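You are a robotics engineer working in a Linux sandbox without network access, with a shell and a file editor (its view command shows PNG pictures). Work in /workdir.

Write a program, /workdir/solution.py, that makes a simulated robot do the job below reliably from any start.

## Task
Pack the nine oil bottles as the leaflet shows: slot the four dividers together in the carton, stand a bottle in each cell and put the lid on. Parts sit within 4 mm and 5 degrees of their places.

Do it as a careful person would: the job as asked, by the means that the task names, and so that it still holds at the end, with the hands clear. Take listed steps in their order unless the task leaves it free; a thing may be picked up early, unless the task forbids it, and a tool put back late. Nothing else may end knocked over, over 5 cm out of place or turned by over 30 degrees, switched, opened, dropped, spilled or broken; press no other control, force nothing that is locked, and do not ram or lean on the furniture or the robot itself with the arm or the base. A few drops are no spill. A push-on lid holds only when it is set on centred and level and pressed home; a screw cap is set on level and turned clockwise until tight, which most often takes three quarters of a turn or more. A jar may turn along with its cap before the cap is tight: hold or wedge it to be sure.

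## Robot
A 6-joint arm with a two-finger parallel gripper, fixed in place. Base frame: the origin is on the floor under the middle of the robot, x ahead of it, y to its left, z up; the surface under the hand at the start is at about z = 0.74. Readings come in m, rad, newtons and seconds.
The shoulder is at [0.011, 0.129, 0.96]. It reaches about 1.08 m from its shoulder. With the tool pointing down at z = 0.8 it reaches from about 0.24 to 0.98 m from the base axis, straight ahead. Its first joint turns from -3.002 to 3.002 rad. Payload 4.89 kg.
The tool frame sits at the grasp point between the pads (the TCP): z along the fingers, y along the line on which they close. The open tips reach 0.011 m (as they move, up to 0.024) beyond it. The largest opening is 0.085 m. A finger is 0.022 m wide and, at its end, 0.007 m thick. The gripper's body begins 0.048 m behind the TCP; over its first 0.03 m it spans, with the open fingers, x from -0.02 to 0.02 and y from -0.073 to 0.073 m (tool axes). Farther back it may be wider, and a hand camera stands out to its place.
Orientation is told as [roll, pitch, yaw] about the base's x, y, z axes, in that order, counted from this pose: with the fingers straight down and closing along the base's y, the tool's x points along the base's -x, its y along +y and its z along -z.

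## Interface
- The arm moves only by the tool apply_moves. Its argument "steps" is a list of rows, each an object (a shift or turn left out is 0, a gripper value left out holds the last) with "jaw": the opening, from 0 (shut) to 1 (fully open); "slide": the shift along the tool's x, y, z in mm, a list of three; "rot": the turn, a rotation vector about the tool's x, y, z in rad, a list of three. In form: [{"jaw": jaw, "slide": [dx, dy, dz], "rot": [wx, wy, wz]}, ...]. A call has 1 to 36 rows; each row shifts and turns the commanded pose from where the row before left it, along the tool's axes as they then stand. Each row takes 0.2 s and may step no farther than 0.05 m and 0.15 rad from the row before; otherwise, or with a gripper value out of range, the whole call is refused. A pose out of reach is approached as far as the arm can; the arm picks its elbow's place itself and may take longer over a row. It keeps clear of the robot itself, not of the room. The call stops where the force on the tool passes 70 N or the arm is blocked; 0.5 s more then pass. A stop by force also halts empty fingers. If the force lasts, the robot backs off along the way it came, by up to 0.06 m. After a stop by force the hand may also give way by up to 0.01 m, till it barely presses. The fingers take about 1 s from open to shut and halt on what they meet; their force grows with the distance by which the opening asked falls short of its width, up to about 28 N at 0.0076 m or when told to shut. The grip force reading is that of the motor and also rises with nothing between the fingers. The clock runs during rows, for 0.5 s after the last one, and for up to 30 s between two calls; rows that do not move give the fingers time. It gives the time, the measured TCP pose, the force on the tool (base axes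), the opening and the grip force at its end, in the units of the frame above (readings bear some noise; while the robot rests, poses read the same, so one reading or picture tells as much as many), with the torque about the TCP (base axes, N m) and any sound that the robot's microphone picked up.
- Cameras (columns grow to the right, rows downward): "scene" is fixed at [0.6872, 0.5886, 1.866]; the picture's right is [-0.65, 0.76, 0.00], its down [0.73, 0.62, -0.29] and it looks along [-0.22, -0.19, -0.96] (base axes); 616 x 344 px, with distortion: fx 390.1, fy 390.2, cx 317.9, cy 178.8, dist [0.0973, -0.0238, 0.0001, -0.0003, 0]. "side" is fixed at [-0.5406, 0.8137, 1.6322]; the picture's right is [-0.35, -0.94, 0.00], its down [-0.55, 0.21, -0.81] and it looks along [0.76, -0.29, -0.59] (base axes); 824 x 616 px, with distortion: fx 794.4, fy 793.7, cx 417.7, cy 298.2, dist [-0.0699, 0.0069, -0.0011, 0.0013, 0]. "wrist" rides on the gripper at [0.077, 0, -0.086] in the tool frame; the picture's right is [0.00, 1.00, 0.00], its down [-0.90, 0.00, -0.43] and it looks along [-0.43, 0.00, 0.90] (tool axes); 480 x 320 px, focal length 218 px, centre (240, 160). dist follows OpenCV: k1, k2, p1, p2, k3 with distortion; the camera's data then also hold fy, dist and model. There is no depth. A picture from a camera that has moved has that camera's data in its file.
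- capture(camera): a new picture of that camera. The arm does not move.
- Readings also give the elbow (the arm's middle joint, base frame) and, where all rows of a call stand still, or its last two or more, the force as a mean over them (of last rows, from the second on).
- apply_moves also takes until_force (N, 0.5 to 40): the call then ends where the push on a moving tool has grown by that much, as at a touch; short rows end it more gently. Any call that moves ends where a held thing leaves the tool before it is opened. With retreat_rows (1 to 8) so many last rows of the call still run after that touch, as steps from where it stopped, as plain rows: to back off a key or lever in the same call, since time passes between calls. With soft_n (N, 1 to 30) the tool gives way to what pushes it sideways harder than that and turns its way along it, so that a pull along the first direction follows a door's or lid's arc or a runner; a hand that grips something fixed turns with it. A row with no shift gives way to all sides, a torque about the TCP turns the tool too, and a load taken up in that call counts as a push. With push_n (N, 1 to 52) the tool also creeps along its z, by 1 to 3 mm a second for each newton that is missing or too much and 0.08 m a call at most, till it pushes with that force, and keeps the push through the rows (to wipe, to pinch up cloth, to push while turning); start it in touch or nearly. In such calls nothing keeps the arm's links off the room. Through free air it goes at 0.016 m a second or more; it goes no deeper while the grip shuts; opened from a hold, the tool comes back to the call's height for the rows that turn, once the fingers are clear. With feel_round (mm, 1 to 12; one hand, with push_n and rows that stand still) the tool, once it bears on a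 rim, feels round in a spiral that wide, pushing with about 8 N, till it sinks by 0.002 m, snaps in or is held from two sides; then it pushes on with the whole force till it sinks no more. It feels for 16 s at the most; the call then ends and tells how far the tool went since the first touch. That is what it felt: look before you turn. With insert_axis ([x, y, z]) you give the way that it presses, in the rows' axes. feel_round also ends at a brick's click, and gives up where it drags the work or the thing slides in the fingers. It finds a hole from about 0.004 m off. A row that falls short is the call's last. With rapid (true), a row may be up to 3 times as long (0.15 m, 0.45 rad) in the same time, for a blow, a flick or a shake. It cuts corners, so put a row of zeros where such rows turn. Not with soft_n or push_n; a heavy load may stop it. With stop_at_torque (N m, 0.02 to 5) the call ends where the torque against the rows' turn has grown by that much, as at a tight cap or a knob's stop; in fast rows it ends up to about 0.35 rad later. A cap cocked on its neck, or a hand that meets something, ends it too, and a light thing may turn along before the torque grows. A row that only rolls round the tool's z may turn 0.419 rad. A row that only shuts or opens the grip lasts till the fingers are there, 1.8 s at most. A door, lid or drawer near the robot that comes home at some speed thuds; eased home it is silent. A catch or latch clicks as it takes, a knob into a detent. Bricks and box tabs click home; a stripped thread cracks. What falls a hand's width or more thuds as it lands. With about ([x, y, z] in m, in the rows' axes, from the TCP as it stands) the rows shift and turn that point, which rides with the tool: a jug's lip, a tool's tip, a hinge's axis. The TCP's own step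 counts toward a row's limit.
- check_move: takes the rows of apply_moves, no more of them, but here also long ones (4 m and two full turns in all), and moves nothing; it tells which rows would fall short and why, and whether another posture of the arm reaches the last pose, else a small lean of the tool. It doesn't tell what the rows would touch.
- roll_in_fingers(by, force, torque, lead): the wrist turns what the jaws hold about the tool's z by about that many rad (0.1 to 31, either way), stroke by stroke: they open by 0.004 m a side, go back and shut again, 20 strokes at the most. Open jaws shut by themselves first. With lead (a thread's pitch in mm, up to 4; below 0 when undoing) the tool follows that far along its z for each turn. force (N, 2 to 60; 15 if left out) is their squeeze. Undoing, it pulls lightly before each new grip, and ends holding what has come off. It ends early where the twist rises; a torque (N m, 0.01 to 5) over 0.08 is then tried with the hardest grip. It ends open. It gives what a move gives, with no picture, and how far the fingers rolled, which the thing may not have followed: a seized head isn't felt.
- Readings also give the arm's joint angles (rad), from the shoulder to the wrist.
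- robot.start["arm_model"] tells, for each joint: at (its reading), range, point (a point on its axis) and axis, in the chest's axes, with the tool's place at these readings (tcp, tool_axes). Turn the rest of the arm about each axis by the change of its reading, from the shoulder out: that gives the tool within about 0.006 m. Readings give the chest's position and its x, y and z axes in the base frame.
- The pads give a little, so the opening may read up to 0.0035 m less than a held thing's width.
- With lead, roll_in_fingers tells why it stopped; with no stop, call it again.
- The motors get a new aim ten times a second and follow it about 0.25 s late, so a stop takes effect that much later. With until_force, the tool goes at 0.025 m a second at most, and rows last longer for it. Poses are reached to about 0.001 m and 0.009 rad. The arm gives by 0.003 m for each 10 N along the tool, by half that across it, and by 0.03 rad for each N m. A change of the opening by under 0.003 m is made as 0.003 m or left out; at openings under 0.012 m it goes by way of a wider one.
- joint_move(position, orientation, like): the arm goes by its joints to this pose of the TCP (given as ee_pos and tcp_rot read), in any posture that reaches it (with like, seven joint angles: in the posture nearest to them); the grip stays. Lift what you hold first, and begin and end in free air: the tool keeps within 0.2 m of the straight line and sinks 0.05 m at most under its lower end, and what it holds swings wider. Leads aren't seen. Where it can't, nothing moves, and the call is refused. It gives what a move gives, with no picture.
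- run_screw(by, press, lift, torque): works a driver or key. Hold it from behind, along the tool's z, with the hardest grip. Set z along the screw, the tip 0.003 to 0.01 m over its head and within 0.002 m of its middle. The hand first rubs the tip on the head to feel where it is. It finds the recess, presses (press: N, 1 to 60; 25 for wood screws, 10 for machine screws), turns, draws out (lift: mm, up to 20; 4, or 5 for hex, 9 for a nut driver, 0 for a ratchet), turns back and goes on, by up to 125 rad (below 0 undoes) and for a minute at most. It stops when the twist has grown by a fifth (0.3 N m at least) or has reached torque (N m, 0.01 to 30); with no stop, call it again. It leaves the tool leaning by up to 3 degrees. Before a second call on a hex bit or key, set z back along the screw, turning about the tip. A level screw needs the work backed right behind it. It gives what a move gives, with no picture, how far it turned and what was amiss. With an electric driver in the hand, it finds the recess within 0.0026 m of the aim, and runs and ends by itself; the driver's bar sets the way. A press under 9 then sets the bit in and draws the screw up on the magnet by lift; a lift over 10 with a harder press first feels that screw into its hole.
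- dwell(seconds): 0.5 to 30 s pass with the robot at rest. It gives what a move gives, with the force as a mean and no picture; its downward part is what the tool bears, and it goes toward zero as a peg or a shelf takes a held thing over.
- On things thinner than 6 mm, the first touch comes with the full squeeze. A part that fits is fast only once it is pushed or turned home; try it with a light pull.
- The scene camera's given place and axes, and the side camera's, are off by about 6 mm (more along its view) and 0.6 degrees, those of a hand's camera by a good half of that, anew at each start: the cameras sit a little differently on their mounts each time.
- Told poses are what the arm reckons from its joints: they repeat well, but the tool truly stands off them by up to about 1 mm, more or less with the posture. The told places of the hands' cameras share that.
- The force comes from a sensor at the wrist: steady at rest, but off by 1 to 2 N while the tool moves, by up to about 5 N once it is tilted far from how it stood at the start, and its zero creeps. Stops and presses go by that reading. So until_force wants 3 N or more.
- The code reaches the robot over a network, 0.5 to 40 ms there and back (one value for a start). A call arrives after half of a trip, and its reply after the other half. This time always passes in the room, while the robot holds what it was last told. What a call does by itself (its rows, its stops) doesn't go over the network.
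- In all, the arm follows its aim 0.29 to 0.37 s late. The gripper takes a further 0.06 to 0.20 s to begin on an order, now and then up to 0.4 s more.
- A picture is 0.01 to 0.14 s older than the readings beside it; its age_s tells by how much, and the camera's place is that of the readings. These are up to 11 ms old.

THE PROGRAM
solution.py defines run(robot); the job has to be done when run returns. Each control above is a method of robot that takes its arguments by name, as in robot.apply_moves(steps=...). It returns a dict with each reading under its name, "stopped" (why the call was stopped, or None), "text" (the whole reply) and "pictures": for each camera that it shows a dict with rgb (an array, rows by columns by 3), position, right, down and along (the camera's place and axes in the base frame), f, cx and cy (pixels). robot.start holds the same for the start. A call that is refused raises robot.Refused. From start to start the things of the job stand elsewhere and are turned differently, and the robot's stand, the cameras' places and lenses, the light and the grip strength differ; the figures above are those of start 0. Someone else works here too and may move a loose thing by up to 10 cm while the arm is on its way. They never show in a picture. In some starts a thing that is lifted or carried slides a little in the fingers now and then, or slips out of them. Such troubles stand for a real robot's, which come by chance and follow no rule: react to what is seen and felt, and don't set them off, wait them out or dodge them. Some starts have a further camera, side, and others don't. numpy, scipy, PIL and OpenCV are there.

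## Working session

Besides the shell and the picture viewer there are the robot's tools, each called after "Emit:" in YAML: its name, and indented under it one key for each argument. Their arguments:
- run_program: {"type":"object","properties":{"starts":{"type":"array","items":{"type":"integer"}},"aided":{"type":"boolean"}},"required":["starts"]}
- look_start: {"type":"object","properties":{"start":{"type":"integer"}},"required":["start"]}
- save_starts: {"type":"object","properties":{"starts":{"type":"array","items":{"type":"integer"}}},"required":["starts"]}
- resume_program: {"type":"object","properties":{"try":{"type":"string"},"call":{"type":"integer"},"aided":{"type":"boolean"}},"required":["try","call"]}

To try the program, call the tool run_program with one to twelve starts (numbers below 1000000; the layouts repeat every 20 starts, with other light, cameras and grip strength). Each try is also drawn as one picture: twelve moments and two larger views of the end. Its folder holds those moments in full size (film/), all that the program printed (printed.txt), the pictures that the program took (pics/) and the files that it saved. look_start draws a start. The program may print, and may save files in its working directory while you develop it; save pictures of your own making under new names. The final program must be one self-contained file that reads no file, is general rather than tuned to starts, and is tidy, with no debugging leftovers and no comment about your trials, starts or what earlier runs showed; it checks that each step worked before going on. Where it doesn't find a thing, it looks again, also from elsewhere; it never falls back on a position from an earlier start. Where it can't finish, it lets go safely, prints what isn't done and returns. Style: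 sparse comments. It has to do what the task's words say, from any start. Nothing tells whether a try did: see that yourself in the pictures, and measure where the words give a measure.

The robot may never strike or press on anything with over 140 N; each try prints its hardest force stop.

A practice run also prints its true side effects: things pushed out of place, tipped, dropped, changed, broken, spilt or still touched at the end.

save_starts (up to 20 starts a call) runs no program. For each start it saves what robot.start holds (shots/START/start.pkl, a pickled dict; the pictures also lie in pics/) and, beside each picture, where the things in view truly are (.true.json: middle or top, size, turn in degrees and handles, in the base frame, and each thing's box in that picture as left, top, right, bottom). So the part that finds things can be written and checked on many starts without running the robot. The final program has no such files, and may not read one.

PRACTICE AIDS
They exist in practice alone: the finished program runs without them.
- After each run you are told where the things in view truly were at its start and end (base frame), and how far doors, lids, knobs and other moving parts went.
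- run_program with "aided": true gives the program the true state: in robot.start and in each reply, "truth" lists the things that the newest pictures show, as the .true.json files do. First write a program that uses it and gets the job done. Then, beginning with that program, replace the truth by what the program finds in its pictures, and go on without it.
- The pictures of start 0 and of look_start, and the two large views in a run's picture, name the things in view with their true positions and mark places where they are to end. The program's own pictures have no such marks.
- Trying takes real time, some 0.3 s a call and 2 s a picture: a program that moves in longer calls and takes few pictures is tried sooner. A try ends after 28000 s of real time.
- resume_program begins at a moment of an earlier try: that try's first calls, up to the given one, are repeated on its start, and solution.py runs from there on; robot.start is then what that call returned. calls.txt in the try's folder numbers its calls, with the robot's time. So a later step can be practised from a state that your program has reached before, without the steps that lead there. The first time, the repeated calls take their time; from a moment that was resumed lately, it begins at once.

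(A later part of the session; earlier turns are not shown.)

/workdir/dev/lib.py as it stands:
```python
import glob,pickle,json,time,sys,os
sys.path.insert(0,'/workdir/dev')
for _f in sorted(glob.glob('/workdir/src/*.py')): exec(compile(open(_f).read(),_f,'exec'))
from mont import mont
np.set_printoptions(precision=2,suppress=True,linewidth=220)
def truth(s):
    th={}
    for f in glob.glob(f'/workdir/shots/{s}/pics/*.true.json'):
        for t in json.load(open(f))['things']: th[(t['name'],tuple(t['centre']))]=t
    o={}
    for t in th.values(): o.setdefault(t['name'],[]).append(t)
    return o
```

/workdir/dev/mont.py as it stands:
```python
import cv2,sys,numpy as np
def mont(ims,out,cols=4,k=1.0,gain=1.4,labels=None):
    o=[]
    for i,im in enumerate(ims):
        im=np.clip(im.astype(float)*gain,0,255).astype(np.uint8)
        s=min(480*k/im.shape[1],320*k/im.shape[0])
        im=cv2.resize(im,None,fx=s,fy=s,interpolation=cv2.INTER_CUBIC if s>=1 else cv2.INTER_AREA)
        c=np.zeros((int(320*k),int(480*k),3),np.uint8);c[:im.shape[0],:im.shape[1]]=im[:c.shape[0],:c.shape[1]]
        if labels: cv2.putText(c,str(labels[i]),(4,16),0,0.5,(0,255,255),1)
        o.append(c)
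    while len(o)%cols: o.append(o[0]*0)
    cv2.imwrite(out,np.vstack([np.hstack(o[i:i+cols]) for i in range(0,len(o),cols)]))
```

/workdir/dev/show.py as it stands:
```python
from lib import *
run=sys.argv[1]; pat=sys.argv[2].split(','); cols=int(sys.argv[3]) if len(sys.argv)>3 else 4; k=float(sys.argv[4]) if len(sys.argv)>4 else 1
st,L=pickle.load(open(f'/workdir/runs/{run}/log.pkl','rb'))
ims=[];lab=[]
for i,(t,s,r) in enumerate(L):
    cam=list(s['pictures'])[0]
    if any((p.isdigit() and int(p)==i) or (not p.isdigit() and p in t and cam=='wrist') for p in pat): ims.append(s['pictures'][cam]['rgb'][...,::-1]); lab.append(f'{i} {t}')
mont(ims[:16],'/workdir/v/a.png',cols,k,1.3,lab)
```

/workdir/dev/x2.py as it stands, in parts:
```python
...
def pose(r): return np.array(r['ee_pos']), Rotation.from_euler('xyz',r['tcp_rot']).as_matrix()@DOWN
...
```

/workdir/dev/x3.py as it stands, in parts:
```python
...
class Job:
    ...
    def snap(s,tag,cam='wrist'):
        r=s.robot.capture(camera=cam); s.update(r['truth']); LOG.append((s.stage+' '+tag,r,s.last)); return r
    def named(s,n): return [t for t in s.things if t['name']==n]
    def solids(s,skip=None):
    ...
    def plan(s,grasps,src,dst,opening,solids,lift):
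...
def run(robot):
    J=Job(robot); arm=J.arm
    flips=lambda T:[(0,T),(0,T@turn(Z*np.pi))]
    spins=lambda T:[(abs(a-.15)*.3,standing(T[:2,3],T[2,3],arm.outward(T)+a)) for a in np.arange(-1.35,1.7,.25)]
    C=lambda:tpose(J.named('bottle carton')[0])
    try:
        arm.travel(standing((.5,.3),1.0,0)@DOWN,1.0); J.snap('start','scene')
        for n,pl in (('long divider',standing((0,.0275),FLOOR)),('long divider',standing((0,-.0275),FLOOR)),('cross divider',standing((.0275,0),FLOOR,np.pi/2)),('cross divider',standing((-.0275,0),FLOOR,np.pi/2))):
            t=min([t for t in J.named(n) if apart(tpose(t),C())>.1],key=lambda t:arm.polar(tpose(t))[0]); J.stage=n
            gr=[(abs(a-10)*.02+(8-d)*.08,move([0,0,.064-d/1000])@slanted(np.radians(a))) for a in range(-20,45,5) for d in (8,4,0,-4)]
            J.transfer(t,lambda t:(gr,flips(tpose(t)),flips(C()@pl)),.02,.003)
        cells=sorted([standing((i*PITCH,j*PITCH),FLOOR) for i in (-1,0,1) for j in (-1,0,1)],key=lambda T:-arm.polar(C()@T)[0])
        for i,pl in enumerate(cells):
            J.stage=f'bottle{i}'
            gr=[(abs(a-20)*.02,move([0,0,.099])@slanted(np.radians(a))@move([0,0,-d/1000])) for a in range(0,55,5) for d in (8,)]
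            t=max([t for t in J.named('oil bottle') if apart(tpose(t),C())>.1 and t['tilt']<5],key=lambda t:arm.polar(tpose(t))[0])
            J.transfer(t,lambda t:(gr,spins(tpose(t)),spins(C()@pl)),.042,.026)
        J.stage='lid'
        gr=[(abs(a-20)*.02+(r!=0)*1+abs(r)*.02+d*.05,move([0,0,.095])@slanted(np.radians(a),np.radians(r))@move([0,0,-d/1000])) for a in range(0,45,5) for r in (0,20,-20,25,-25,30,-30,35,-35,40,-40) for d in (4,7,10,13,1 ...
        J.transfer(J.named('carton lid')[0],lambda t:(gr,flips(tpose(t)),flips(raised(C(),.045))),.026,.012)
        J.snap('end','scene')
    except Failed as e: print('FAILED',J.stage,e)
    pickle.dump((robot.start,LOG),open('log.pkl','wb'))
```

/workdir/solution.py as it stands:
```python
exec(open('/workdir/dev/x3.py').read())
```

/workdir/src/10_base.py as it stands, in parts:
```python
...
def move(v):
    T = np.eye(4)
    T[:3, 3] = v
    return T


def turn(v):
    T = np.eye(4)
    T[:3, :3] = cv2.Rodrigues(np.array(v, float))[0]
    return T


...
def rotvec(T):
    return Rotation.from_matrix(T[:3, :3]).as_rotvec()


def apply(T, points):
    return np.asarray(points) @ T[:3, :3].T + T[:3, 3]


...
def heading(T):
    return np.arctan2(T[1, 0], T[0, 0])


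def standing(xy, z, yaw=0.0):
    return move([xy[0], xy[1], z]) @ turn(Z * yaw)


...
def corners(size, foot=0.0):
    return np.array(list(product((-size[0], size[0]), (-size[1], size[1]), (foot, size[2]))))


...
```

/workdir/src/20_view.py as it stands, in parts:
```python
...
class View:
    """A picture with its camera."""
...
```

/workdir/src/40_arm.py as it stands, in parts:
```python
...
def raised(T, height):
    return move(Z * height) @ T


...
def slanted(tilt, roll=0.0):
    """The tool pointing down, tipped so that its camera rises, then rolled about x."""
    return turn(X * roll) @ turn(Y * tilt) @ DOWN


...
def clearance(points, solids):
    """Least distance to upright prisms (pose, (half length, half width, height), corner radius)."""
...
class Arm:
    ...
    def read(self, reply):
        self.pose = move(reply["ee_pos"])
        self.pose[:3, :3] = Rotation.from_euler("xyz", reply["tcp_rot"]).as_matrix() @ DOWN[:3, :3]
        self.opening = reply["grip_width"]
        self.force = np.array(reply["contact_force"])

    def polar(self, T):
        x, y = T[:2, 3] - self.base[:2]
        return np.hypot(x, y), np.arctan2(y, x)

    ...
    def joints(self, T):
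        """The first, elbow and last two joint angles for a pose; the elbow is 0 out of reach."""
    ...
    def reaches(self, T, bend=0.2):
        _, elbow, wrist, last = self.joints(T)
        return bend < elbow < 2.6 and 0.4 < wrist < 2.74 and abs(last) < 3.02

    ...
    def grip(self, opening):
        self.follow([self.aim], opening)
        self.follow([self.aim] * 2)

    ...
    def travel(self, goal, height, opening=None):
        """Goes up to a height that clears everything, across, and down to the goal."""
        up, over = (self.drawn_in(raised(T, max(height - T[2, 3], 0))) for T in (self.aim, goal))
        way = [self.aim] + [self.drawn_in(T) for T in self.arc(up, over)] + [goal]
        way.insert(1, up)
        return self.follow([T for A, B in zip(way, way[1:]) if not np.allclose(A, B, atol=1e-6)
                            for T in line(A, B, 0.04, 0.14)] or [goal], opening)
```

View /workdir/runs/009_start4/film.png

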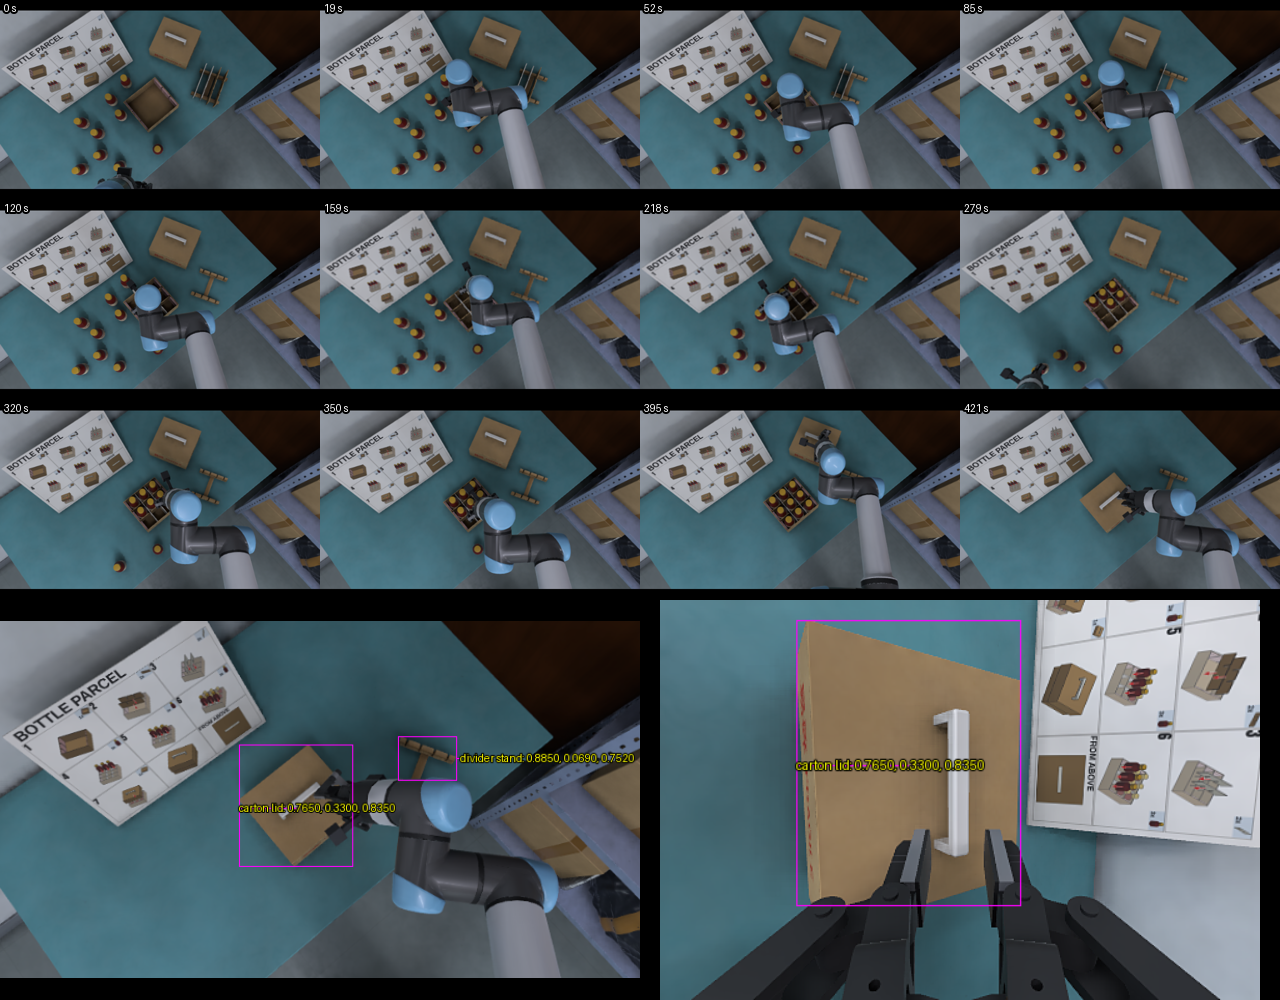

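```bash
cd /workdir/dev; cat > k4.py <<'E'
from lib import *
class R: pass
for s in (3,12,19):
    t=truth(s); R.start=pickle.load(open(f'/workdir/shots/{s}/start.pkl','rb')); arm=Arm(R)
    c=t['bottle carton'][0]; C=standing(c['centre'],TABLE,np.radians(c['yaw']))
    for pl in (standing((0,.0275),FLOOR),standing((0,-.0275),FLOOR),standing((.0275,0),FLOOR,np.pi/2),standing((-.0275,0),FLOOR,np.pi/2)):
        print(s,'%.3f'%arm.polar(C@pl)[0],end=' ')
        for f in (0,np.pi):
            print([round(float(arm.joints(raised(C@pl@turn(Z*f)@move([0,0,.056])@slanted(np.radians(a)),.085))[1]),2) for a in range(0,65,10)],end=' ')
        print()
E
python k4.py
```

```text
3 0.877 [0.57, 0.62, 0.67, 0.7, 0.73, 0.74, 0.74] [0.57, 0.49, 0.39, 0.24, 0.0, 0.0, 0.0] 
3 0.931 [0.0, 0.0, 0.0, 0.0, 0.0, 0.0, 0.05] [0.0, 0.0, 0.0, 0.0, 0.0, 0.0, 0.0] 
3 0.900 [0.3, 0.73, 0.97, 1.15, 1.27, 1.35, 1.39] [0.3, 0.0, 0.0, 0.0, 0.0, 0.0, 0.0] 
3 0.908 [0.11, 0.67, 0.92, 1.11, 1.23, 1.32, 1.35] [0.11, 0.0, 0.0, 0.0, 0.0, 0.0, 0.0] 
12 0.898 [0.34, 0.74, 0.98, 1.16, 1.28, 1.36, 1.4] [0.34, 0.0, 0.0, 0.0, 0.0, 0.0, 0.0] 
12 0.892 [0.41, 0.78, 1.01, 1.18, 1.31, 1.39, 1.42] [0.41, 0.0, 0.0, 0.0, 0.0, 0.0, 0.0] 
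12 0.868 [0.64, 0.6, 0.53, 0.45, 0.33, 0.0, 0.0] [0.64, 0.68, 0.71, 0.73, 0.74, 0.74, 0.74] 
12 0.922 [0.0, 0.0, 0.0, 0.0, 0.0, 0.0, 0.0] [0.0, 0.0, 0.0, 0.0, 0.04, 0.09, 0.07] 
19 0.929 [0.0, 0.0, 0.0, 0.27, 0.36, 0.41, 0.43] [0.0, 0.0, 0.0, 0.0, 0.0, 0.0, 0.0] 
19 0.875 [0.58, 0.66, 0.73, 0.78, 0.82, 0.85, 0.85] [0.58, 0.48, 0.33, 0.0, 0.0, 0.0, 0.0] 
19 0.896 [0.37, 0.0, 0.0, 0.0, 0.0, 0.0, 0.0] [0.37, 0.75, 0.99, 1.15, 1.27, 1.35, 1.38] 
19 0.909 [0.08, 0.0, 0.0, 0.0, 0.0, 0.0, 0.0] [0.08, 0.66, 0.91, 1.08, 1.21, 1.28, 1.31] 
```

```bash
cd /workdir; python - <<'E'
s=open('dev/x3.py').read()
s=s.replace("LOG=[]\n","LOG=[]\n_print=print\ndef print(*a,**k):\n    _print(*a,**k,file=open('out.txt','a'))\n",1)
s=s.replace("""        for n,pl in (('long divider'""","""        gr=[(abs(a-10)*.02+(8-d)*.08,move([0,0,.064-d/1000])@slanted(np.radians(a))) for a in range(-20,45,5) for d in (8,4,0,-4)]
        seats=[standing((0,s*.0275),FLOOR) for s in (1,-1)]+[standing((s*.0275,0),FLOOR,np.pi/2) for s in (1,-1)]
        def fine(C): return all(any(arm.reaches(raised(T@move([0,0,.056])@slanted(a),.09),.25) for _,T in flips(C@p) for a in (0,.17,.35)) for p in seats)
        if not fine(C()):
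            ct=J.named('bottle carton')[0]; sol=J.solids(ct); c0=C(); opts=[]
            rim=np.array([p for a,b in zip(corners(CARTON)[[0,2,6,4]],corners(CARTON)[[2,6,4,0]]) for p in np.linspace(a,b,15)])+[0,0,.02]
            for dx,dy,a in product(range(-35,36,7),range(-35,36,7),(0,7,-7,14,-14)):
                if np.hypot(dx,dy)<=36: opts.append((np.hypot(dx,dy)+abs(a)*2,c0@standing((dx/1000,dy/1000),0,np.radians(a))))
            c1=next(T for _,T in sorted(opts,key=lambda o:o[0]) if fine(T) and clearance(apply(T,rim),sol)>.004)
            walls=[(0,turn(Z*(a+f))@move([0,y,.072+.006])@slanted(0)) for a,y in ((0,.0825),(0,-.0825),(np.pi/2,.086),(np.pi/2,-.086)) for f in (0,np.pi)]
            walls=[(arm.polar(c0@G)[0]*10,G) for _,G in walls]
            c,G,_,_=J.plan(walls,[(0,c0)],[(0,c1)],.024,sol,.06)
            arm.travel(raised(c0@G,.06),TABLE+.18,.024); arm.go(c0@G,.01); arm.grip(0); J.held=ct; arm.go(c1@G,.003); J.snap('drawn'); print('drawn',(inv(c0)@c1)[:2,3]*1000,heading(inv(c0)@c1),arm.opening,arm.force); arm.grip(.024); arm.go(raised(arm.aim,.06)); J.snap('drawn'); J.held=None
        for n,pl in (('long divider'""")
open('dev/x3.py','w').write(s)
E
```

```text
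(no output)
```

Emit:
run_program:
  starts: [1,2,3,6,12,19,28,35]
  aided: true

```text
start 1: the program crashed; ended at 428 s after 300 calls; force stops 0; side effects: none; picture: runs/010_start1/film.png
truly, at the start (base frame, m): bottle carton middle [0.723, 0.395, 0.776], turned -133.0 degrees; long divider middle [0.672, 0.088, 0.778], turned -48.0 degrees; cross divider middle [0.722, 0.133, 0.778], turned -48.0 degrees; long divider middle [0.697, 0.11, 0.778], turned -48.0 degrees; cross divider middle [0.747, 0.156, 0.778], turned -48.0 degrees; oil bottle middle [0.441, 0.419, 0.794], turned -148.0 degrees; oil bottle middle [0.418, 0.554, 0.794], turned 79.0 degrees; oil bottle middle [0.608, 0.6, 0.794], turned 133.0 degrees; oil bottle middle [0.255, 0.677, 0.794], turned -169.0 degrees; oil bottle middle [0.556, 0.309, 0.794], turned 134.0 degrees; oil bottle middle [0.511, 0.641, 0.794], turned -30.0 degrees; oil bottle middle [0.531, 0.536, 0.794], turned -41.0 degrees; oil bottle middle [0.23, 0.541, 0.794], turned 39.0 degrees; oil bottle middle [0.374, 0.722, 0.794], turned -131.0 degrees; carton lid middle [0.935, 0.253, 0.789], turned -66.0 degrees
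truly, at the end (base frame, m): bottle carton middle [0.723, 0.394, 0.776], turned -133.0 degrees; long divider middle [0.744, 0.374, 0.776], turned -133.0 degrees; cross divider middle [0.705, 0.374, 0.776], turned -43.0 degrees; long divider middle [0.703, 0.412, 0.776], turned -133.0 degrees; cross divider middle [0.742, 0.413, 0.776], turned 137.0 degrees; oil bottle middle [0.685, 0.355, 0.798], turned -166.0 degrees; oil bottle middle [0.724, 0.393, 0.798], turned 51.0 degrees; oil bottle middle [0.8, 0.397, 0.798], turned 115.0 degrees; oil bottle middle [0.763, 0.357, 0.798], turned 144.0 degrees; oil bottle middle [0.683, 0.431, 0.798], turned 137.0 degrees; oil bottle middle [0.72, 0.472, 0.798], turned -52.0 degrees; oil bottle middle [0.561, 0.464, 0.763], turned 22.0 degrees; oil bottle middle [0.728, 0.316, 0.798], turned -9.0 degrees; oil bottle middle [0.762, 0.434, 0.798], turned -166.0 degrees; carton lid middle [0.935, 0.253, 0.789], turned -66.0 degrees; divider stand middle [0.709, 0.122, 0.752], turned -48.0 degrees
Traceback (most recent call last):
  File "<string>", line 146, in run
ValueError: max() iterable argument is empty

start 2: the program ran to its end; ended at 451 s after 341 calls; force stops 0; side effects: none; picture: runs/010_start2/film.png
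truly, at the start (base frame, m): bottle carton middle [0.745, 0.424, 0.776], turned -44.0 degrees; long divider middle [0.813, 0.089, 0.778], turned -37.0 degrees; cross divider middle [0.854, 0.144, 0.778], turned -37.0 degrees; long divider middle [0.833, 0.116, 0.778], turned -37.0 degrees; cross divider middle [0.874, 0.171, 0.778], turned -37.0 degrees; oil bottle middle [0.783, 0.605, 0.794], turned -15.0 degrees; oil bottle middle [0.658, 0.612, 0.794], turned -80.0 degrees; oil bottle middle [0.651, 0.304, 0.794], turned -113.0 degrees; oil bottle middle [0.491, 0.491, 0.794], turned -12.0 degrees; oil bottle middle [0.621, 0.851, 0.794], turned -38.0 degrees; oil bottle middle [0.504, 0.646, 0.794], turned 41.0 degrees; oil bottle middle [0.449, 0.569, 0.794], turned 89.0 degrees; oil bottle middle [0.577, 0.451, 0.794], turned 21.0 degrees; oil bottle middle [0.562, 0.351, 0.794], turned -157.0 degrees; carton lid middle [0.99, 0.311, 0.789], turned -32.0 degrees
truly, at the end (base frame, m): bottle carton middle [0.749, 0.422, 0.776], turned -44.0 degrees; long divider middle [0.769, 0.442, 0.776], turned -44.0 degrees; cross divider middle [0.768, 0.403, 0.776], turned 46.0 degrees; long divider middle [0.73, 0.403, 0.776], turned -44.0 degrees; cross divider middle [0.73, 0.441, 0.776], turned -134.0 degrees; oil bottle middle [0.786, 0.462, 0.798], turned -23.0 degrees; oil bottle middle [0.749, 0.499, 0.798], turned -89.0 degrees; oil bottle middle [0.751, 0.345, 0.798], turned -114.0 degrees; oil bottle middle [0.711, 0.383, 0.798], turned -30.0 degrees; oil bottle middle [0.827, 0.424, 0.798], turned -66.0 degrees; oil bottle middle [0.789, 0.385, 0.798], turned 14.0 degrees; oil bottle middle [0.75, 0.423, 0.798], turned 65.0 degrees; oil bottle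 middle [0.709, 0.461, 0.798], turned 15.0 degrees; oil bottle middle [0.674, 0.421, 0.798], turned -157.0 degrees; carton lid middle [0.747, 0.423, 0.835], turned 136.0 degrees; leaflet middle [0.957, 0.669, 0.873], turned -42.0 degrees

start 3: the program ran to its end; ended at 473 s after 348 calls; force stops 0; side effects: none; picture: runs/010_start3/film.png
truly, at the start (base frame, m): bottle carton middle [0.776, 0.552, 0.776], turned 136.0 degrees; long divider middle [0.657, 0.245, 0.778], turned -42.0 degrees; cross divider middle [0.702, 0.295, 0.778], turned -42.0 degrees; long divider middle [0.679, 0.27, 0.778], turned -42.0 degrees; cross divider middle [0.725, 0.32, 0.778], turned -42.0 degrees; oil bottle middle [0.543, 0.661, 0.794], turned 18.0 degrees; oil bottle middle [0.27, 0.719, 0.794], turned -14.0 degrees; oil bottle middle [0.531, 0.467, 0.794], turned 37.0 degrees; oil bottle middle [0.667, 0.47, 0.794], turned 130.0 degrees; oil bottle middle [0.589, 0.541, 0.794], turned -81.0 degrees; oil bottle middle [0.331, 0.588, 0.794], turned 123.0 degrees; oil bottle middle [0.648, 0.706, 0.794], turned -141.0 degrees; oil bottle middle [0.536, 0.921, 0.794], turned 31.0 degrees; oil bottle middle [0.425, 0.788, 0.794], turned -6.0 degrees; carton lid middle [0.917, 0.31, 0.789], turned 137.0 degrees; divider stand middle [0.691, 0.282, 0.752], turned -42.0 degrees
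truly, at the end (base frame, m): bottle carton middle [0.769, 0.547, 0.776], turned 143.0 degrees; long divider middle [0.753, 0.525, 0.776], turned 143.0 degrees; cross divider middle [0.748, 0.564, 0.776], turned -127.0 degrees; long divider middle [0.786, 0.569, 0.776], turned 143.0 degrees; cross divider middle [0.792, 0.53, 0.776], turned -127.0 degrees; oil bottle middle [0.814, 0.514, 0.798], turned -2.0 degrees; oil bottle middle [0.78, 0.469, 0.798], turned -55.0 degrees; oil bottle middle [0.737, 0.504, 0.798], turned 28.0 degrees; oil bottle middle [0.769, 0.547, 0.798], turned 130.0 degrees; oil bottle middle [0.726, 0.58, 0.798], turned -86.0 degrees; oil bottle middle [0.691, 0.538, 0.798], turned 98.0 degrees; oil bottle middle [0.802, 0.594, 0.798], turned -153.0 degrees; oil bottle middle [0.847, 0.558, 0.798], turned 4.0 degrees; oil bottle middle [0.759, 0.624, 0.798], turned -30.0 degrees; carton lid middle [0.769, 0.547, 0.835], turned 143.0 degrees; leaflet middle [0.891, 0.749, 0.873], turned -49.0 degrees

start 6: the program ran to its end; ended at 485 s after 353 calls; force stops 0; side effects: none; picture: runs/010_start6/film.png
truly, at the start (base frame, m): bottle carton middle [0.725, 0.295, 0.776], turned -145.0 degrees; long divider middle [0.745, 0.008, 0.778], turned -48.0 degrees; cross divider middle [0.796, 0.054, 0.778], turned -48.0 degrees; long divider middle [0.771, 0.031, 0.778], turned -48.0 degrees; cross divider middle [0.821, 0.077, 0.778], turned -48.0 degrees; oil bottle middle [0.445, 0.631, 0.794], turned 50.0 degrees; oil bottle middle [0.484, 0.303, 0.794], turned -148.0 degrees; oil bottle middle [0.437, 0.401, 0.794], turned 105.0 degrees; oil bottle middle [0.344, 0.438, 0.794], turned -159.0 degrees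; oil bottle middle [0.479, 0.477, 0.794], turned -144.0 degrees; oil bottle middle [0.401, 0.517, 0.794], turned -117.0 degrees; oil bottle middle [0.591, 0.518, 0.794], turned 44.0 degrees; oil bottle middle [0.622, 0.577, 0.794], turned 135.0 degrees; oil bottle middle [0.523, 0.559, 0.794], turned 99.0 degrees; carton lid middle [1.047, 0.265, 0.789], turned -51.0 degrees
truly, at the end (base frame, m): bottle carton middle [0.726, 0.295, 0.776], turned -145.0 degrees; long divider middle [0.742, 0.273, 0.776], turned -145.0 degrees; cross divider middle [0.703, 0.279, 0.776], turned -55.0 degrees; long divider middle [0.71, 0.318, 0.776], turned -145.0 degrees; cross divider middle [0.749, 0.31, 0.776], turned 125.0 degrees; oil bottle middle [0.739, 0.371, 0.798], turned 20.0 degrees; oil bottle middle [0.652, 0.309, 0.798], turned -156.0 degrees; oil bottle middle [0.711, 0.219, 0.798], turned 76.0 degrees; oil bottle middle [0.679, 0.263, 0.798], turned 167.0 degrees; oil bottle middle [0.727, 0.295, 0.798], turned -169.0 degrees; oil bottle middle [0.694, 0.34, 0.798], turned -146.0 degrees; oil bottle middle [0.771, 0.325, 0.798], turned 25.0 degrees; oil bottle middle [0.804, 0.283, 0.798], turned 111.0 degrees; oil bottle middle [0.757, 0.25, 0.798], turned 72.0 degrees; carton lid middle [0.726, 0.297, 0.835], turned -145.0 degrees; leaflet middle [0.843, 0.616, 0.873], turned -41.0 degrees

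start 12: the program ran to its end; ended at 481 s after 346 calls; force stops 0; side effects: none; picture: runs/010_start12/film.png
truly, at the start (base frame, m): bottle carton middle [0.724, 0.6, 0.776], turned -132.0 degrees; long divider middle [0.722, 0.176, 0.778], turned -41.0 degrees; cross divider middle [0.767, 0.227, 0.778], turned -41.0 degrees; long divider middle [0.744, 0.202, 0.778], turned -41.0 degrees; cross divider middle [0.789, 0.253, 0.778], turned -41.0 degrees; oil bottle middle [0.608, 0.329, 0.794], turned -82.0 degrees; oil bottle middle [0.547, 0.602, 0.794], turned -45.0 degrees; oil bottle middle [0.325, 0.888, 0.794], turned 180.0 degrees; oil bottle middle [0.374, 0.658, 0.794], turned -176.0 degrees; oil bottle middle [0.383, 0.802, 0.794], turned -161.0 degrees; oil bottle middle [0.468, 0.58, 0.794], turned 86.0 degrees; oil bottle middle [0.681, 0.426, 0.794], turned -108.0 degrees; oil bottle middle [0.292, 0.721, 0.794], turned -22.0 degrees; oil bottle middle [0.593, 0.804, 0.794], turned 7.0 degrees; carton lid middle [0.897, 0.389, 0.789], turned 74.0 degrees
truly, at the end (base frame, m): bottle carton middle [0.71, 0.592, 0.776], turned -132.0 degrees; long divider middle [0.731, 0.574, 0.776], turned -132.0 degrees; cross divider middle [0.691, 0.572, 0.776], turned -42.0 degrees; long divider middle [0.69, 0.61, 0.776], turned -132.0 degrees; cross divider middle [0.729, 0.612, 0.776], turned 138.0 degrees; oil bottle middle [0.633, 0.588, 0.798], turned -67.0 degrees; oil bottle middle [0.752, 0.555, 0.798], turned -57.0 degrees; oil bottle middle [0.748, 0.633, 0.798], turned 149.0 degrees; oil bottle middle [0.714, 0.515, 0.798], turned 158.0 degrees; oil bottle middle [0.705, 0.667, 0.798], turned 176.0 degrees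; oil bottle middle [0.674, 0.55, 0.798], turned 73.0 degrees; oil bottle middle [0.671, 0.63, 0.798], turned -97.0 degrees; oil bottle middle [0.71, 0.591, 0.798], turned -51.0 degrees; oil bottle middle [0.787, 0.595, 0.798], turned -11.0 degrees; carton lid middle [0.711, 0.591, 0.835], turned 48.0 degrees; leaflet middle [0.904, 0.734, 0.873], turned -43.0 degrees

start 19: the program ran to its end; ended at 485 s after 347 calls; force stops 0; side effects: none; picture: runs/010_start19/film.png
truly, at the start (base frame, m): bottle carton middle [0.808, 0.504, 0.776], turned -70.0 degrees; long divider middle [0.837, 0.136, 0.778], turned -42.0 degrees; cross divider middle [0.882, 0.187, 0.778], turned -42.0 degrees; long divider middle [0.859, 0.161, 0.778], turned -42.0 degrees; cross divider middle [0.904, 0.212, 0.778], turned -42.0 degrees; oil bottle middle [0.567, 0.538, 0.794], turned -87.0 degrees; oil bottle middle [0.478, 0.572, 0.794], turned -87.0 degrees; oil bottle middle [0.614, 0.796, 0.794], turned -20.0 degrees; oil bottle middle [0.592, 0.708, 0.794], turned -15.0 degrees; oil bottle middle [0.611, 0.438, 0.794], turned -107.0 degrees; oil bottle middle [0.753, 0.693, 0.794], turned 109.0 degrees; oil bottle middle [0.639, 0.335, 0.794], turned 111.0 degrees; oil bottle middle [0.382, 0.666, 0.794], turned -100.0 degrees; oil bottle middle [0.641, 0.624, 0.794], turned 12.0 degrees; carton lid middle [1.016, 0.325, 0.789], turned -40.0 degrees
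truly, at the end (base frame, m): bottle carton middle [0.807, 0.495, 0.776], turned -70.0 degrees; long divider middle [0.833, 0.504, 0.776], turned -70.0 degrees; cross divider middle [0.816, 0.469, 0.776], turned 20.0 degrees; long divider middle [0.781, 0.485, 0.776], turned -70.0 degrees; cross divider middle [0.798, 0.52, 0.776], turned 20.0 degrees; oil bottle middle [0.826, 0.443, 0.798], turned -75.0 degrees; oil bottle middle [0.739, 0.528, 0.798], turned -103.0 degrees; oil bottle middle [0.861, 0.516, 0.798], turned -14.0 degrees; oil bottle middle [0.877, 0.462, 0.798], turned -39.0 degrees; oil bottle middle [0.758, 0.475, 0.798], turned -139.0 degrees; oil bottle middle [0.84, 0.567, 0.798], turned 104.0 degrees; oil bottle middle [0.775, 0.426, 0.798], turned 140.0 degrees; oil bottle middle [0.807, 0.494, 0.798], turned -101.0 degrees; oil bottle middle [0.79, 0.547, 0.798], turned 2.0 degrees; carton lid middle [0.808, 0.494, 0.835], turned -70.0 degrees; leaflet middle [1.012, 0.707, 0.873], turned -43.0 degrees

start 28: the program ran to its end; ended at 426 s after 333 calls; force stops 0; side effects: none; picture: runs/010_start28/film.png
truly, at the start (base frame, m): bottle carton middle [0.699, 0.34, 0.776], turned -42.0 degrees; long divider middle [0.706, 0.059, 0.778], turned -59.0 degrees; cross divider middle [0.765, 0.094, 0.778], turned -59.0 degrees; long divider middle [0.735, 0.076, 0.778], turned -59.0 degrees; cross divider middle [0.794, 0.111, 0.778], turned -59.0 degrees; oil bottle middle [0.773, 0.494, 0.794], turned 22.0 degrees; oil bottle middle [0.286, 0.564, 0.794], turned -53.0 degrees; oil bottle middle [0.553, 0.478, 0.794], turned 163.0 degrees; oil bottle middle [0.399, 0.413, 0.794], turned -23.0 degrees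; oil bottle middle [0.615, 0.219, 0.794], turned -51.0 degrees; oil bottle middle [0.526, 0.266, 0.794], turned 134.0 degrees; oil bottle middle [0.532, 0.692, 0.794], turned -176.0 degrees; oil bottle middle [0.568, 0.613, 0.794], turned 5.0 degrees; oil bottle middle [0.346, 0.659, 0.794], turned 81.0 degrees; carton lid middle [1.029, 0.2, 0.789], turned 20.0 degrees
truly, at the end (base frame, m): bottle carton middle [0.702, 0.342, 0.776], turned -42.0 degrees; long divider middle [0.721, 0.362, 0.776], turned -42.0 degrees; cross divider middle [0.722, 0.323, 0.776], turned 48.0 degrees; long divider middle [0.684, 0.321, 0.776], turned -42.0 degrees; cross divider middle [0.683, 0.36, 0.776], turned -132.0 degrees; oil bottle middle [0.78, 0.347, 0.798], turned 12.0 degrees; oil bottle middle [0.661, 0.379, 0.798], turned -89.0 degrees; oil bottle middle [0.703, 0.342, 0.798], turned 162.0 degrees; oil bottle middle [0.624, 0.339, 0.798], turned -43.0 degrees; oil bottle middle [0.708, 0.264, 0.798], turned -50.0 degrees; oil bottle middle [0.666, 0.301, 0.798], turned 132.0 degrees; oil bottle middle [0.74, 0.383, 0.798], turned 172.0 degrees; oil bottle middle [0.7, 0.419, 0.798], turned -12.0 degrees; oil bottle middle [0.743, 0.307, 0.798], turned 39.0 degrees; carton lid middle [0.703, 0.341, 0.835], turned 138.0 degrees; divider stand middle [0.749, 0.084, 0.752], turned -59.0 degrees

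start 35: the program ran to its end; ended at 453 s after 336 calls; force stops 0; side effects: none; picture: runs/010_start35/film.png
truly, at the start (base frame, m): bottle carton middle [0.626, 0.428, 0.776], turned -44.0 degrees; long divider middle [0.731, 0.104, 0.778], turned -50.0 degrees; cross divider middle [0.784, 0.147, 0.778], turned -50.0 degrees; long divider middle [0.758, 0.126, 0.778], turned -50.0 degrees; cross divider middle [0.81, 0.169, 0.778], turned -50.0 degrees; oil bottle middle [0.563, 0.585, 0.794], turned -100.0 degrees; oil bottle middle [0.381, 0.519, 0.794], turned 3.0 degrees; oil bottle middle [0.407, 0.642, 0.794], turned 37.0 degrees; oil bottle middle [0.317, 0.632, 0.794], turned -149.0 degrees; oil bottle middle [0.593, 0.787, 0.794], turned 152.0 degrees; oil bottle middle [0.483, 0.543, 0.794], turned 12.0 degrees; oil bottle middle [0.591, 0.258, 0.794], turned -178.0 degrees; oil bottle middle [0.442, 0.464, 0.794], turned 177.0 degrees; oil bottle middle [0.807, 0.441, 0.794], turned 161.0 degrees; carton lid middle [1.035, 0.302, 0.789], turned -38.0 degrees
truly, at the end (base frame, m): bottle carton middle [0.629, 0.429, 0.776], turned -44.0 degrees; long divider middle [0.648, 0.449, 0.776], turned -44.0 degrees; cross divider middle [0.648, 0.41, 0.776], turned 46.0 degrees; long divider middle [0.61, 0.409, 0.776], turned -44.0 degrees; cross divider middle [0.61, 0.448, 0.776], turned 46.0 degrees; oil bottle middle [0.627, 0.506, 0.798], turned -107.0 degrees; oil bottle middle [0.631, 0.352, 0.798], turned -23.0 degrees; oil bottle middle [0.67, 0.392, 0.798], turned 8.0 degrees; oil bottle middle [0.589, 0.468, 0.798], turned -175.0 degrees; oil bottle middle [0.707, 0.43, 0.798], turned 130.0 degrees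; oil bottle middle [0.629, 0.427, 0.798], turned -2.0 degrees; oil bottle middle [0.553, 0.428, 0.798], turned -163.0 degrees; oil bottle middle [0.591, 0.39, 0.798], turned 163.0 degrees; oil bottle middle [0.667, 0.468, 0.798], turned 168.0 degrees; carton lid middle [0.628, 0.429, 0.835], turned 136.0 degrees; leaflet middle [0.885, 0.646, 0.873], turned -48.0 degrees
```

```bash
cd /workdir; for d in runs/010_*; do echo == $d; grep -E "MOVED|LOST|FAILED|jam|slide|REPLY|drawn|^lid" $d/out.txt | grep -v "entry slide" | cut -c1-200; done
```

```text
== runs/010_start1
cross divider over slide [ 1. -1. -4.] tilt 0 w 0.0029 [0.703, 0.373, 0.863] t 91.5
cross divider jam at 25.7 [ 0.   0.8 -1.4]
cross divider jam at 28.4 [-1.1 -0.3  0.8]
bottle2 lift1 slide [  0.  -0. -21.] tilt 1 w 0.0263 [0.511, 0.641, 0.794] t 253.8
bottle2 lift2 slide [  0.  -0. -21.] tilt 1 w 0.0263 [0.511, 0.641, 0.898] t 255.8
bottle2 MOVED oil bottle [0.531, 0.536, 0.794] -> [0.561, 0.464, 0.763] -41.0 22.0 90 tcp [0.72 0.47 0.97]
bottle2 over slide [  0.  -1. -20.] tilt 1 w 0.0263 [0.719, 0.471, 0.903] t 259.1
== runs/010_start12
drawn [14. -0.] 4.72667794031976e-17 0.0099 [0. 0. 0.]
long divider over slide [-1.  2.  0.] tilt 0 w 0.0029 [0.737, 0.572, 0.866] t 43.6
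long divider over slide [-1.  3. -6.] tilt 0 w 0.0029 [0.695, 0.607, 0.859] t 80.6
cross divider over slide [-3.  1. -1.] tilt 0 w 0.0029 [0.73, 0.609, 0.865] t 155.9
lid over slide [-2.  0. -1.] tilt 0 w 0.0141 [0.711, 0.593, 0.958] t 467.3
lid c0.6 tilt20 w14.1 fz -1.1 end dz 1.1 [-0.4  0.7  1.1] True at [ 0.  1. 95.] 0
== runs/010_start19
drawn [ 7. -7.] -4.078543919952223e-17 0.0027 [1.4 0.  0.6]
long divider lift1 slide [  0.  -1. -15.] tilt 0 w 0.0027 [0.837, 0.135, 0.783] t 35.2
long divider lift2 slide [  0.   0. -15.] tilt 0 w 0.0027 [0.838, 0.135, 0.853] t 36.6
long divider over slide [ -1.   0. -19.] tilt 1 w 0.0027 [0.83, 0.505, 0.846] t 41.1
cross divider over slide [ 1.  0. -6.] tilt 0 w 0.0027 [0.797, 0.521, 0.86] t 140.9
lid c2.5 tilt32 w16.4 fz 0.3 end dz 1.0 [-0.6  0.2  3.6] True at [ 1.  1. 95.] 0
== runs/010_start2
lid MOVED carton lid [0.99, 0.311, 0.789] -> [0.94, 0.286, 0.789] -32.0 -31.0 0 tcp [0.98 0.32 0.85]
lid c0.6 tilt20 w14.1 fz -2.9 end dz -0.8 [0.7 0.  1.8] True at [-2. -1. 95.] 0
== runs/010_start28
lid c0.7 tilt25 w14.0 fz -0.7 end dz 0.2 [-0.9 -0.7  0.6] True at [ 1. -0. 95.] 0
== runs/010_start3
drawn [0. 7.] 0.12217304763960316 0.01 [-0.3  0.3  1. ]
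lid c0.7 tilt20 w13.9 fz -1.4 end dz 1.1 [ 1.  -0.1  0.3] True at [-0.  0. 95.] 0
== runs/010_start35
lid c2.5 tilt32 w16.8 fz 0.1 end dz -0.7 [ 1.3  0.1 -0.3] True at [-1. -1. 95.] 0
== runs/010_start6
long divider over slide [0. 2. 0.] tilt 0 w 0.0027 [0.71, 0.316, 0.864] t 60.4
cross divider REPLY 124.0 stopped in row 4: the held thing left the tool; the commanded pose is now the measured one [0.8204, 0.076, 0.8916] []
cross divider lift2 slide [  0.   0. -90.] tilt 0 w 0.0 [0.821, 0.075, 0.778] t 124.0
cross divider LOST at tcp [820.3  76.  891.7] now [0.821, 0.075, 0.778] 0
cross divider over slide [-2.  1.  0.] tilt 0 w 0.0027 [0.748, 0.308, 0.866] t 146.7
bottle1 lift1 slide [ -1.   0. -16.] tilt 1 w 0.0265 [0.593, 0.518, 0.798] t 213.9
bottle1 lift2 slide [ -1.   0. -16.] tilt 1 w 0.0265 [0.593, 0.518, 0.903] t 215.8
bottle1 over slide [ -1.  -1. -16.] tilt 0 w 0.0265 [0.771, 0.326, 0.906] t 219.0
bottle3 over slide [-1.  1. -5.] tilt 2 w 0.0267 [0.757, 0.249, 0.918] t 278.0
lid over slide [ 0. -5.  0.] tilt 4 w 0.0165 [0.728, 0.291, 0.958] t 471.5
lid c2.7 tilt35 w16.8 fz -0.6 end dz 3.7 [-0.8 -1.3 -0.2] True at [-1. -2. 95.] 0
```

```bash
cd /workdir/dev; python - <<'E'
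import pickle
st,L=pickle.load(open('/workdir/runs/010_start6/log.pkl','rb'))
print([(i,t) for i,(t,s,r) in enumerate(L) if 'hover' in t and 'wrist' in s['pictures']])
E
python show.py 010_start6 1,3,5,9,11,23,25,27,31,33,52,54,56,60,62,64 4 1
```

```text
[(1, 'long divider hover'), (12, 'long divider hover'), (23, 'cross divider hover'), (34, 'cross divider hover'), (42, 'cross divider hover'), (53, 'bottle0 hover'), (64, 'bottle1 hover'), (75, 'bottle2 hover'), (86, 'bottle3 hover'), (97, 'bottle4 hover'), (108, 'bottle5 hover'), (119, 'bottle6 hover'), (130, 'bottle7 hover'), (141, 'bottle8 hover'), (152, 'lid hover')]
```

View /workdir/v/a.png

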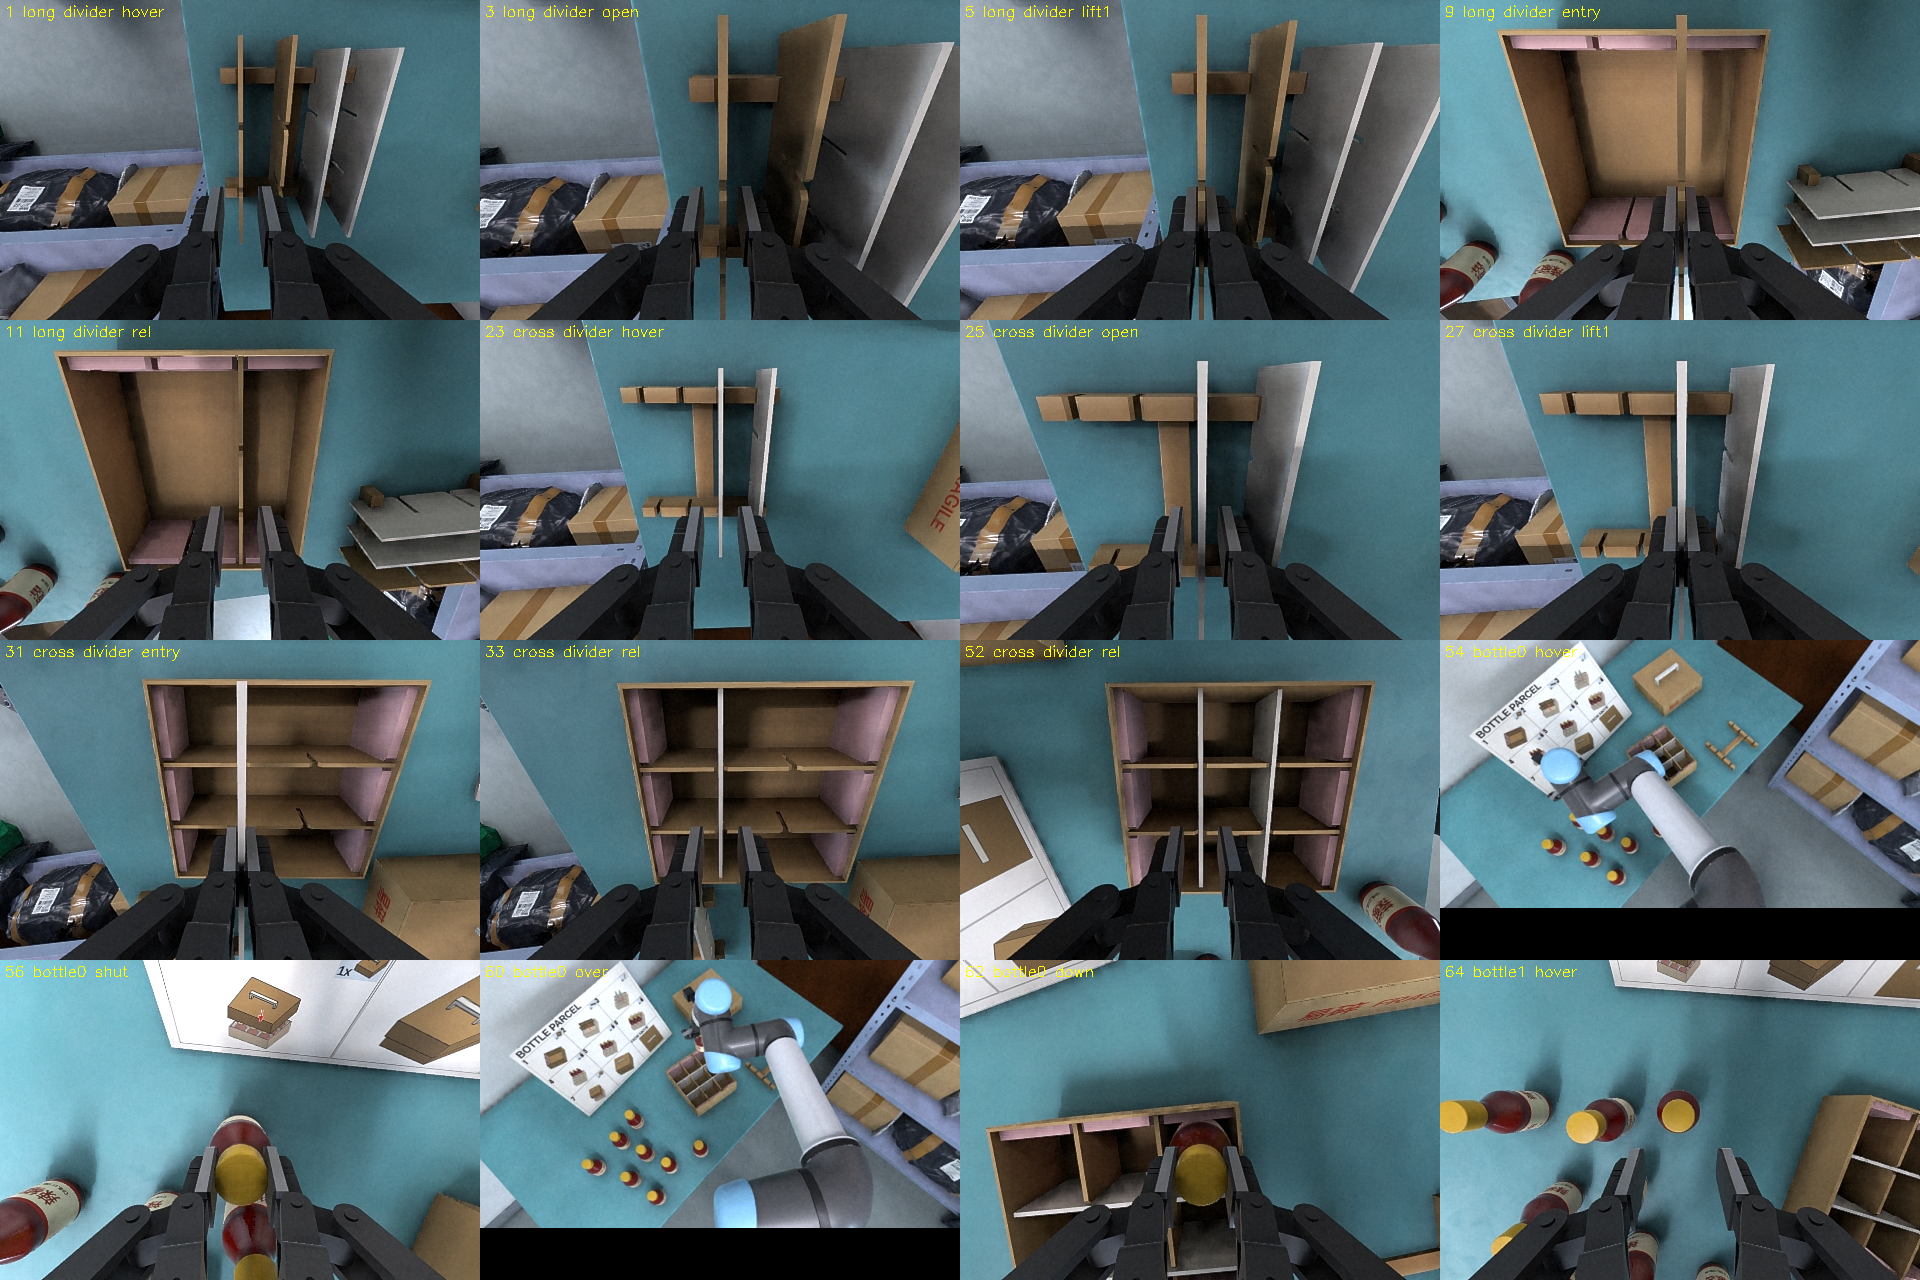

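```bash
cd /workdir/dev; cat > t2.py <<'E'
from lib import *
class R: pass
for run in ('010_start6','010_start3','010_start19','010_start35'):
    st,L=pickle.load(open(f'/workdir/runs/{run}/log.pkl','rb')); R.start=st; arm=Arm(R)
    A=[];b=[];rot=[]
    for t,s,r in L:
        if 'wrist' not in s['pictures']: continue
        w=s['pictures']['wrist']; v=View(w); arm.read(r); T=v.pose@inv(MOUNT)
        A.append(np.c_[np.eye(3),T[:3,:3]]); b.append(T[:3,3]-arm.pose[:3,3]); rot.append(rotvec(inv(arm.pose)@T))
    x=np.linalg.lstsq(np.vstack(A),np.concatenate(b),rcond=None)[0]
    res=np.array([bb-a@x for a,bb in zip(A,b)])
    print(run,x*1000,res.std(0)*1000,abs(res).max(0)*1000,'rot',np.mean(rot,0)*1000,np.std(rot,0)*1000,{k:v for k,v in w.items() if k not in('rgb','position','right','down','along')})
for s in range(20):
    w=pickle.load(open(f'/workdir/shots/{s}/start.pkl','rb'))['pictures']['wrist']; print(w['f'],w['cx'],w['cy'],w.get('dist'),w['rgb'].shape,end='; ')
E
python t2.py; python show.py 010_start6 53,55,57,61,66,68,72,152,154,158,160,162 4 1
```

```text
010_start6 [ 0.72 -0.22  0.29  0.07 -0.05  0.25] [0.16 0.14 0.16] [0.43 0.36 0.41] rot [-0.41 -0.07  0.54] [0.58 0.67 0.59] {'f': 217.6, 'cx': 240.0, 'cy': 160.0, 'age_s': 0.044}
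010_start3 [-0.63  0.24  0.54  0.01 -0.02  0.41] [0.17 0.14 0.15] [0.48 0.32 0.4 ] rot [-0.48 -0.71 -0.11] [1.02 0.99 0.61] {'f': 217.6, 'cx': 240.0, 'cy': 160.0, 'age_s': 0.024}
010_start19 [-0.25 -0.72  0.54  0.    0.02  0.47] [0.14 0.14 0.17] [0.34 0.37 0.55] rot [ 0.35 -0.4  -0.01] [0.76 0.77 0.59] {'f': 217.6, 'cx': 240.0, 'cy': 160.0, 'age_s': 0.045}
010_start35 [ 0.59  0.44  0.22  0.05 -0.07  0.29] [0.15 0.15 0.18] [0.38 0.46 0.53] rot [-0.21  1.34  0.66] [1.14 1.11 0.76] {'f': 217.6, 'cx': 240.0, 'cy': 160.0, 'age_s': 0.026}
217.6 240.0 160.0 None (320, 480, 3); 217.6 240.0 160.0 None (320, 480, 3); 217.6 240.0 160.0 None (320, 480, 3); 217.6 240.0 160.0 None (320, 480, 3); 217.6 240.0 160.0 None (320, 480, 3); 217.6 240.0 160.0 None (320, 480, 3); 217.6 240.0 160.0 None (320, 480, 3); 217.6 240.0 160.0 None (320, 480, 3); 217.6 240.0 160.0 None (320, 480, 3); 217.6 240.0 160.0 None (320, 480, 3); 217.6 240.0 160.0 None (320, 480, 3); 217.6 240.0 160.0 None (320, 480, 3); 217.6 240.0 160.0 None (320, 480, 3); 217.6 240.0 160.0 None (320, 480, 3); 217.6 240.0 160.0 None (320, 480, 3); 217.6 240.0 160.0 None (320, 480, 3); 217.6 240.0 160.0 None (320, 480, 3); 217.6 240.0 160.0 None (320, 480, 3); 217.6 240.0 160.0 None (320, 480, 3); 217.6 240.0 160.0 None (320, 480, 3); 
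```

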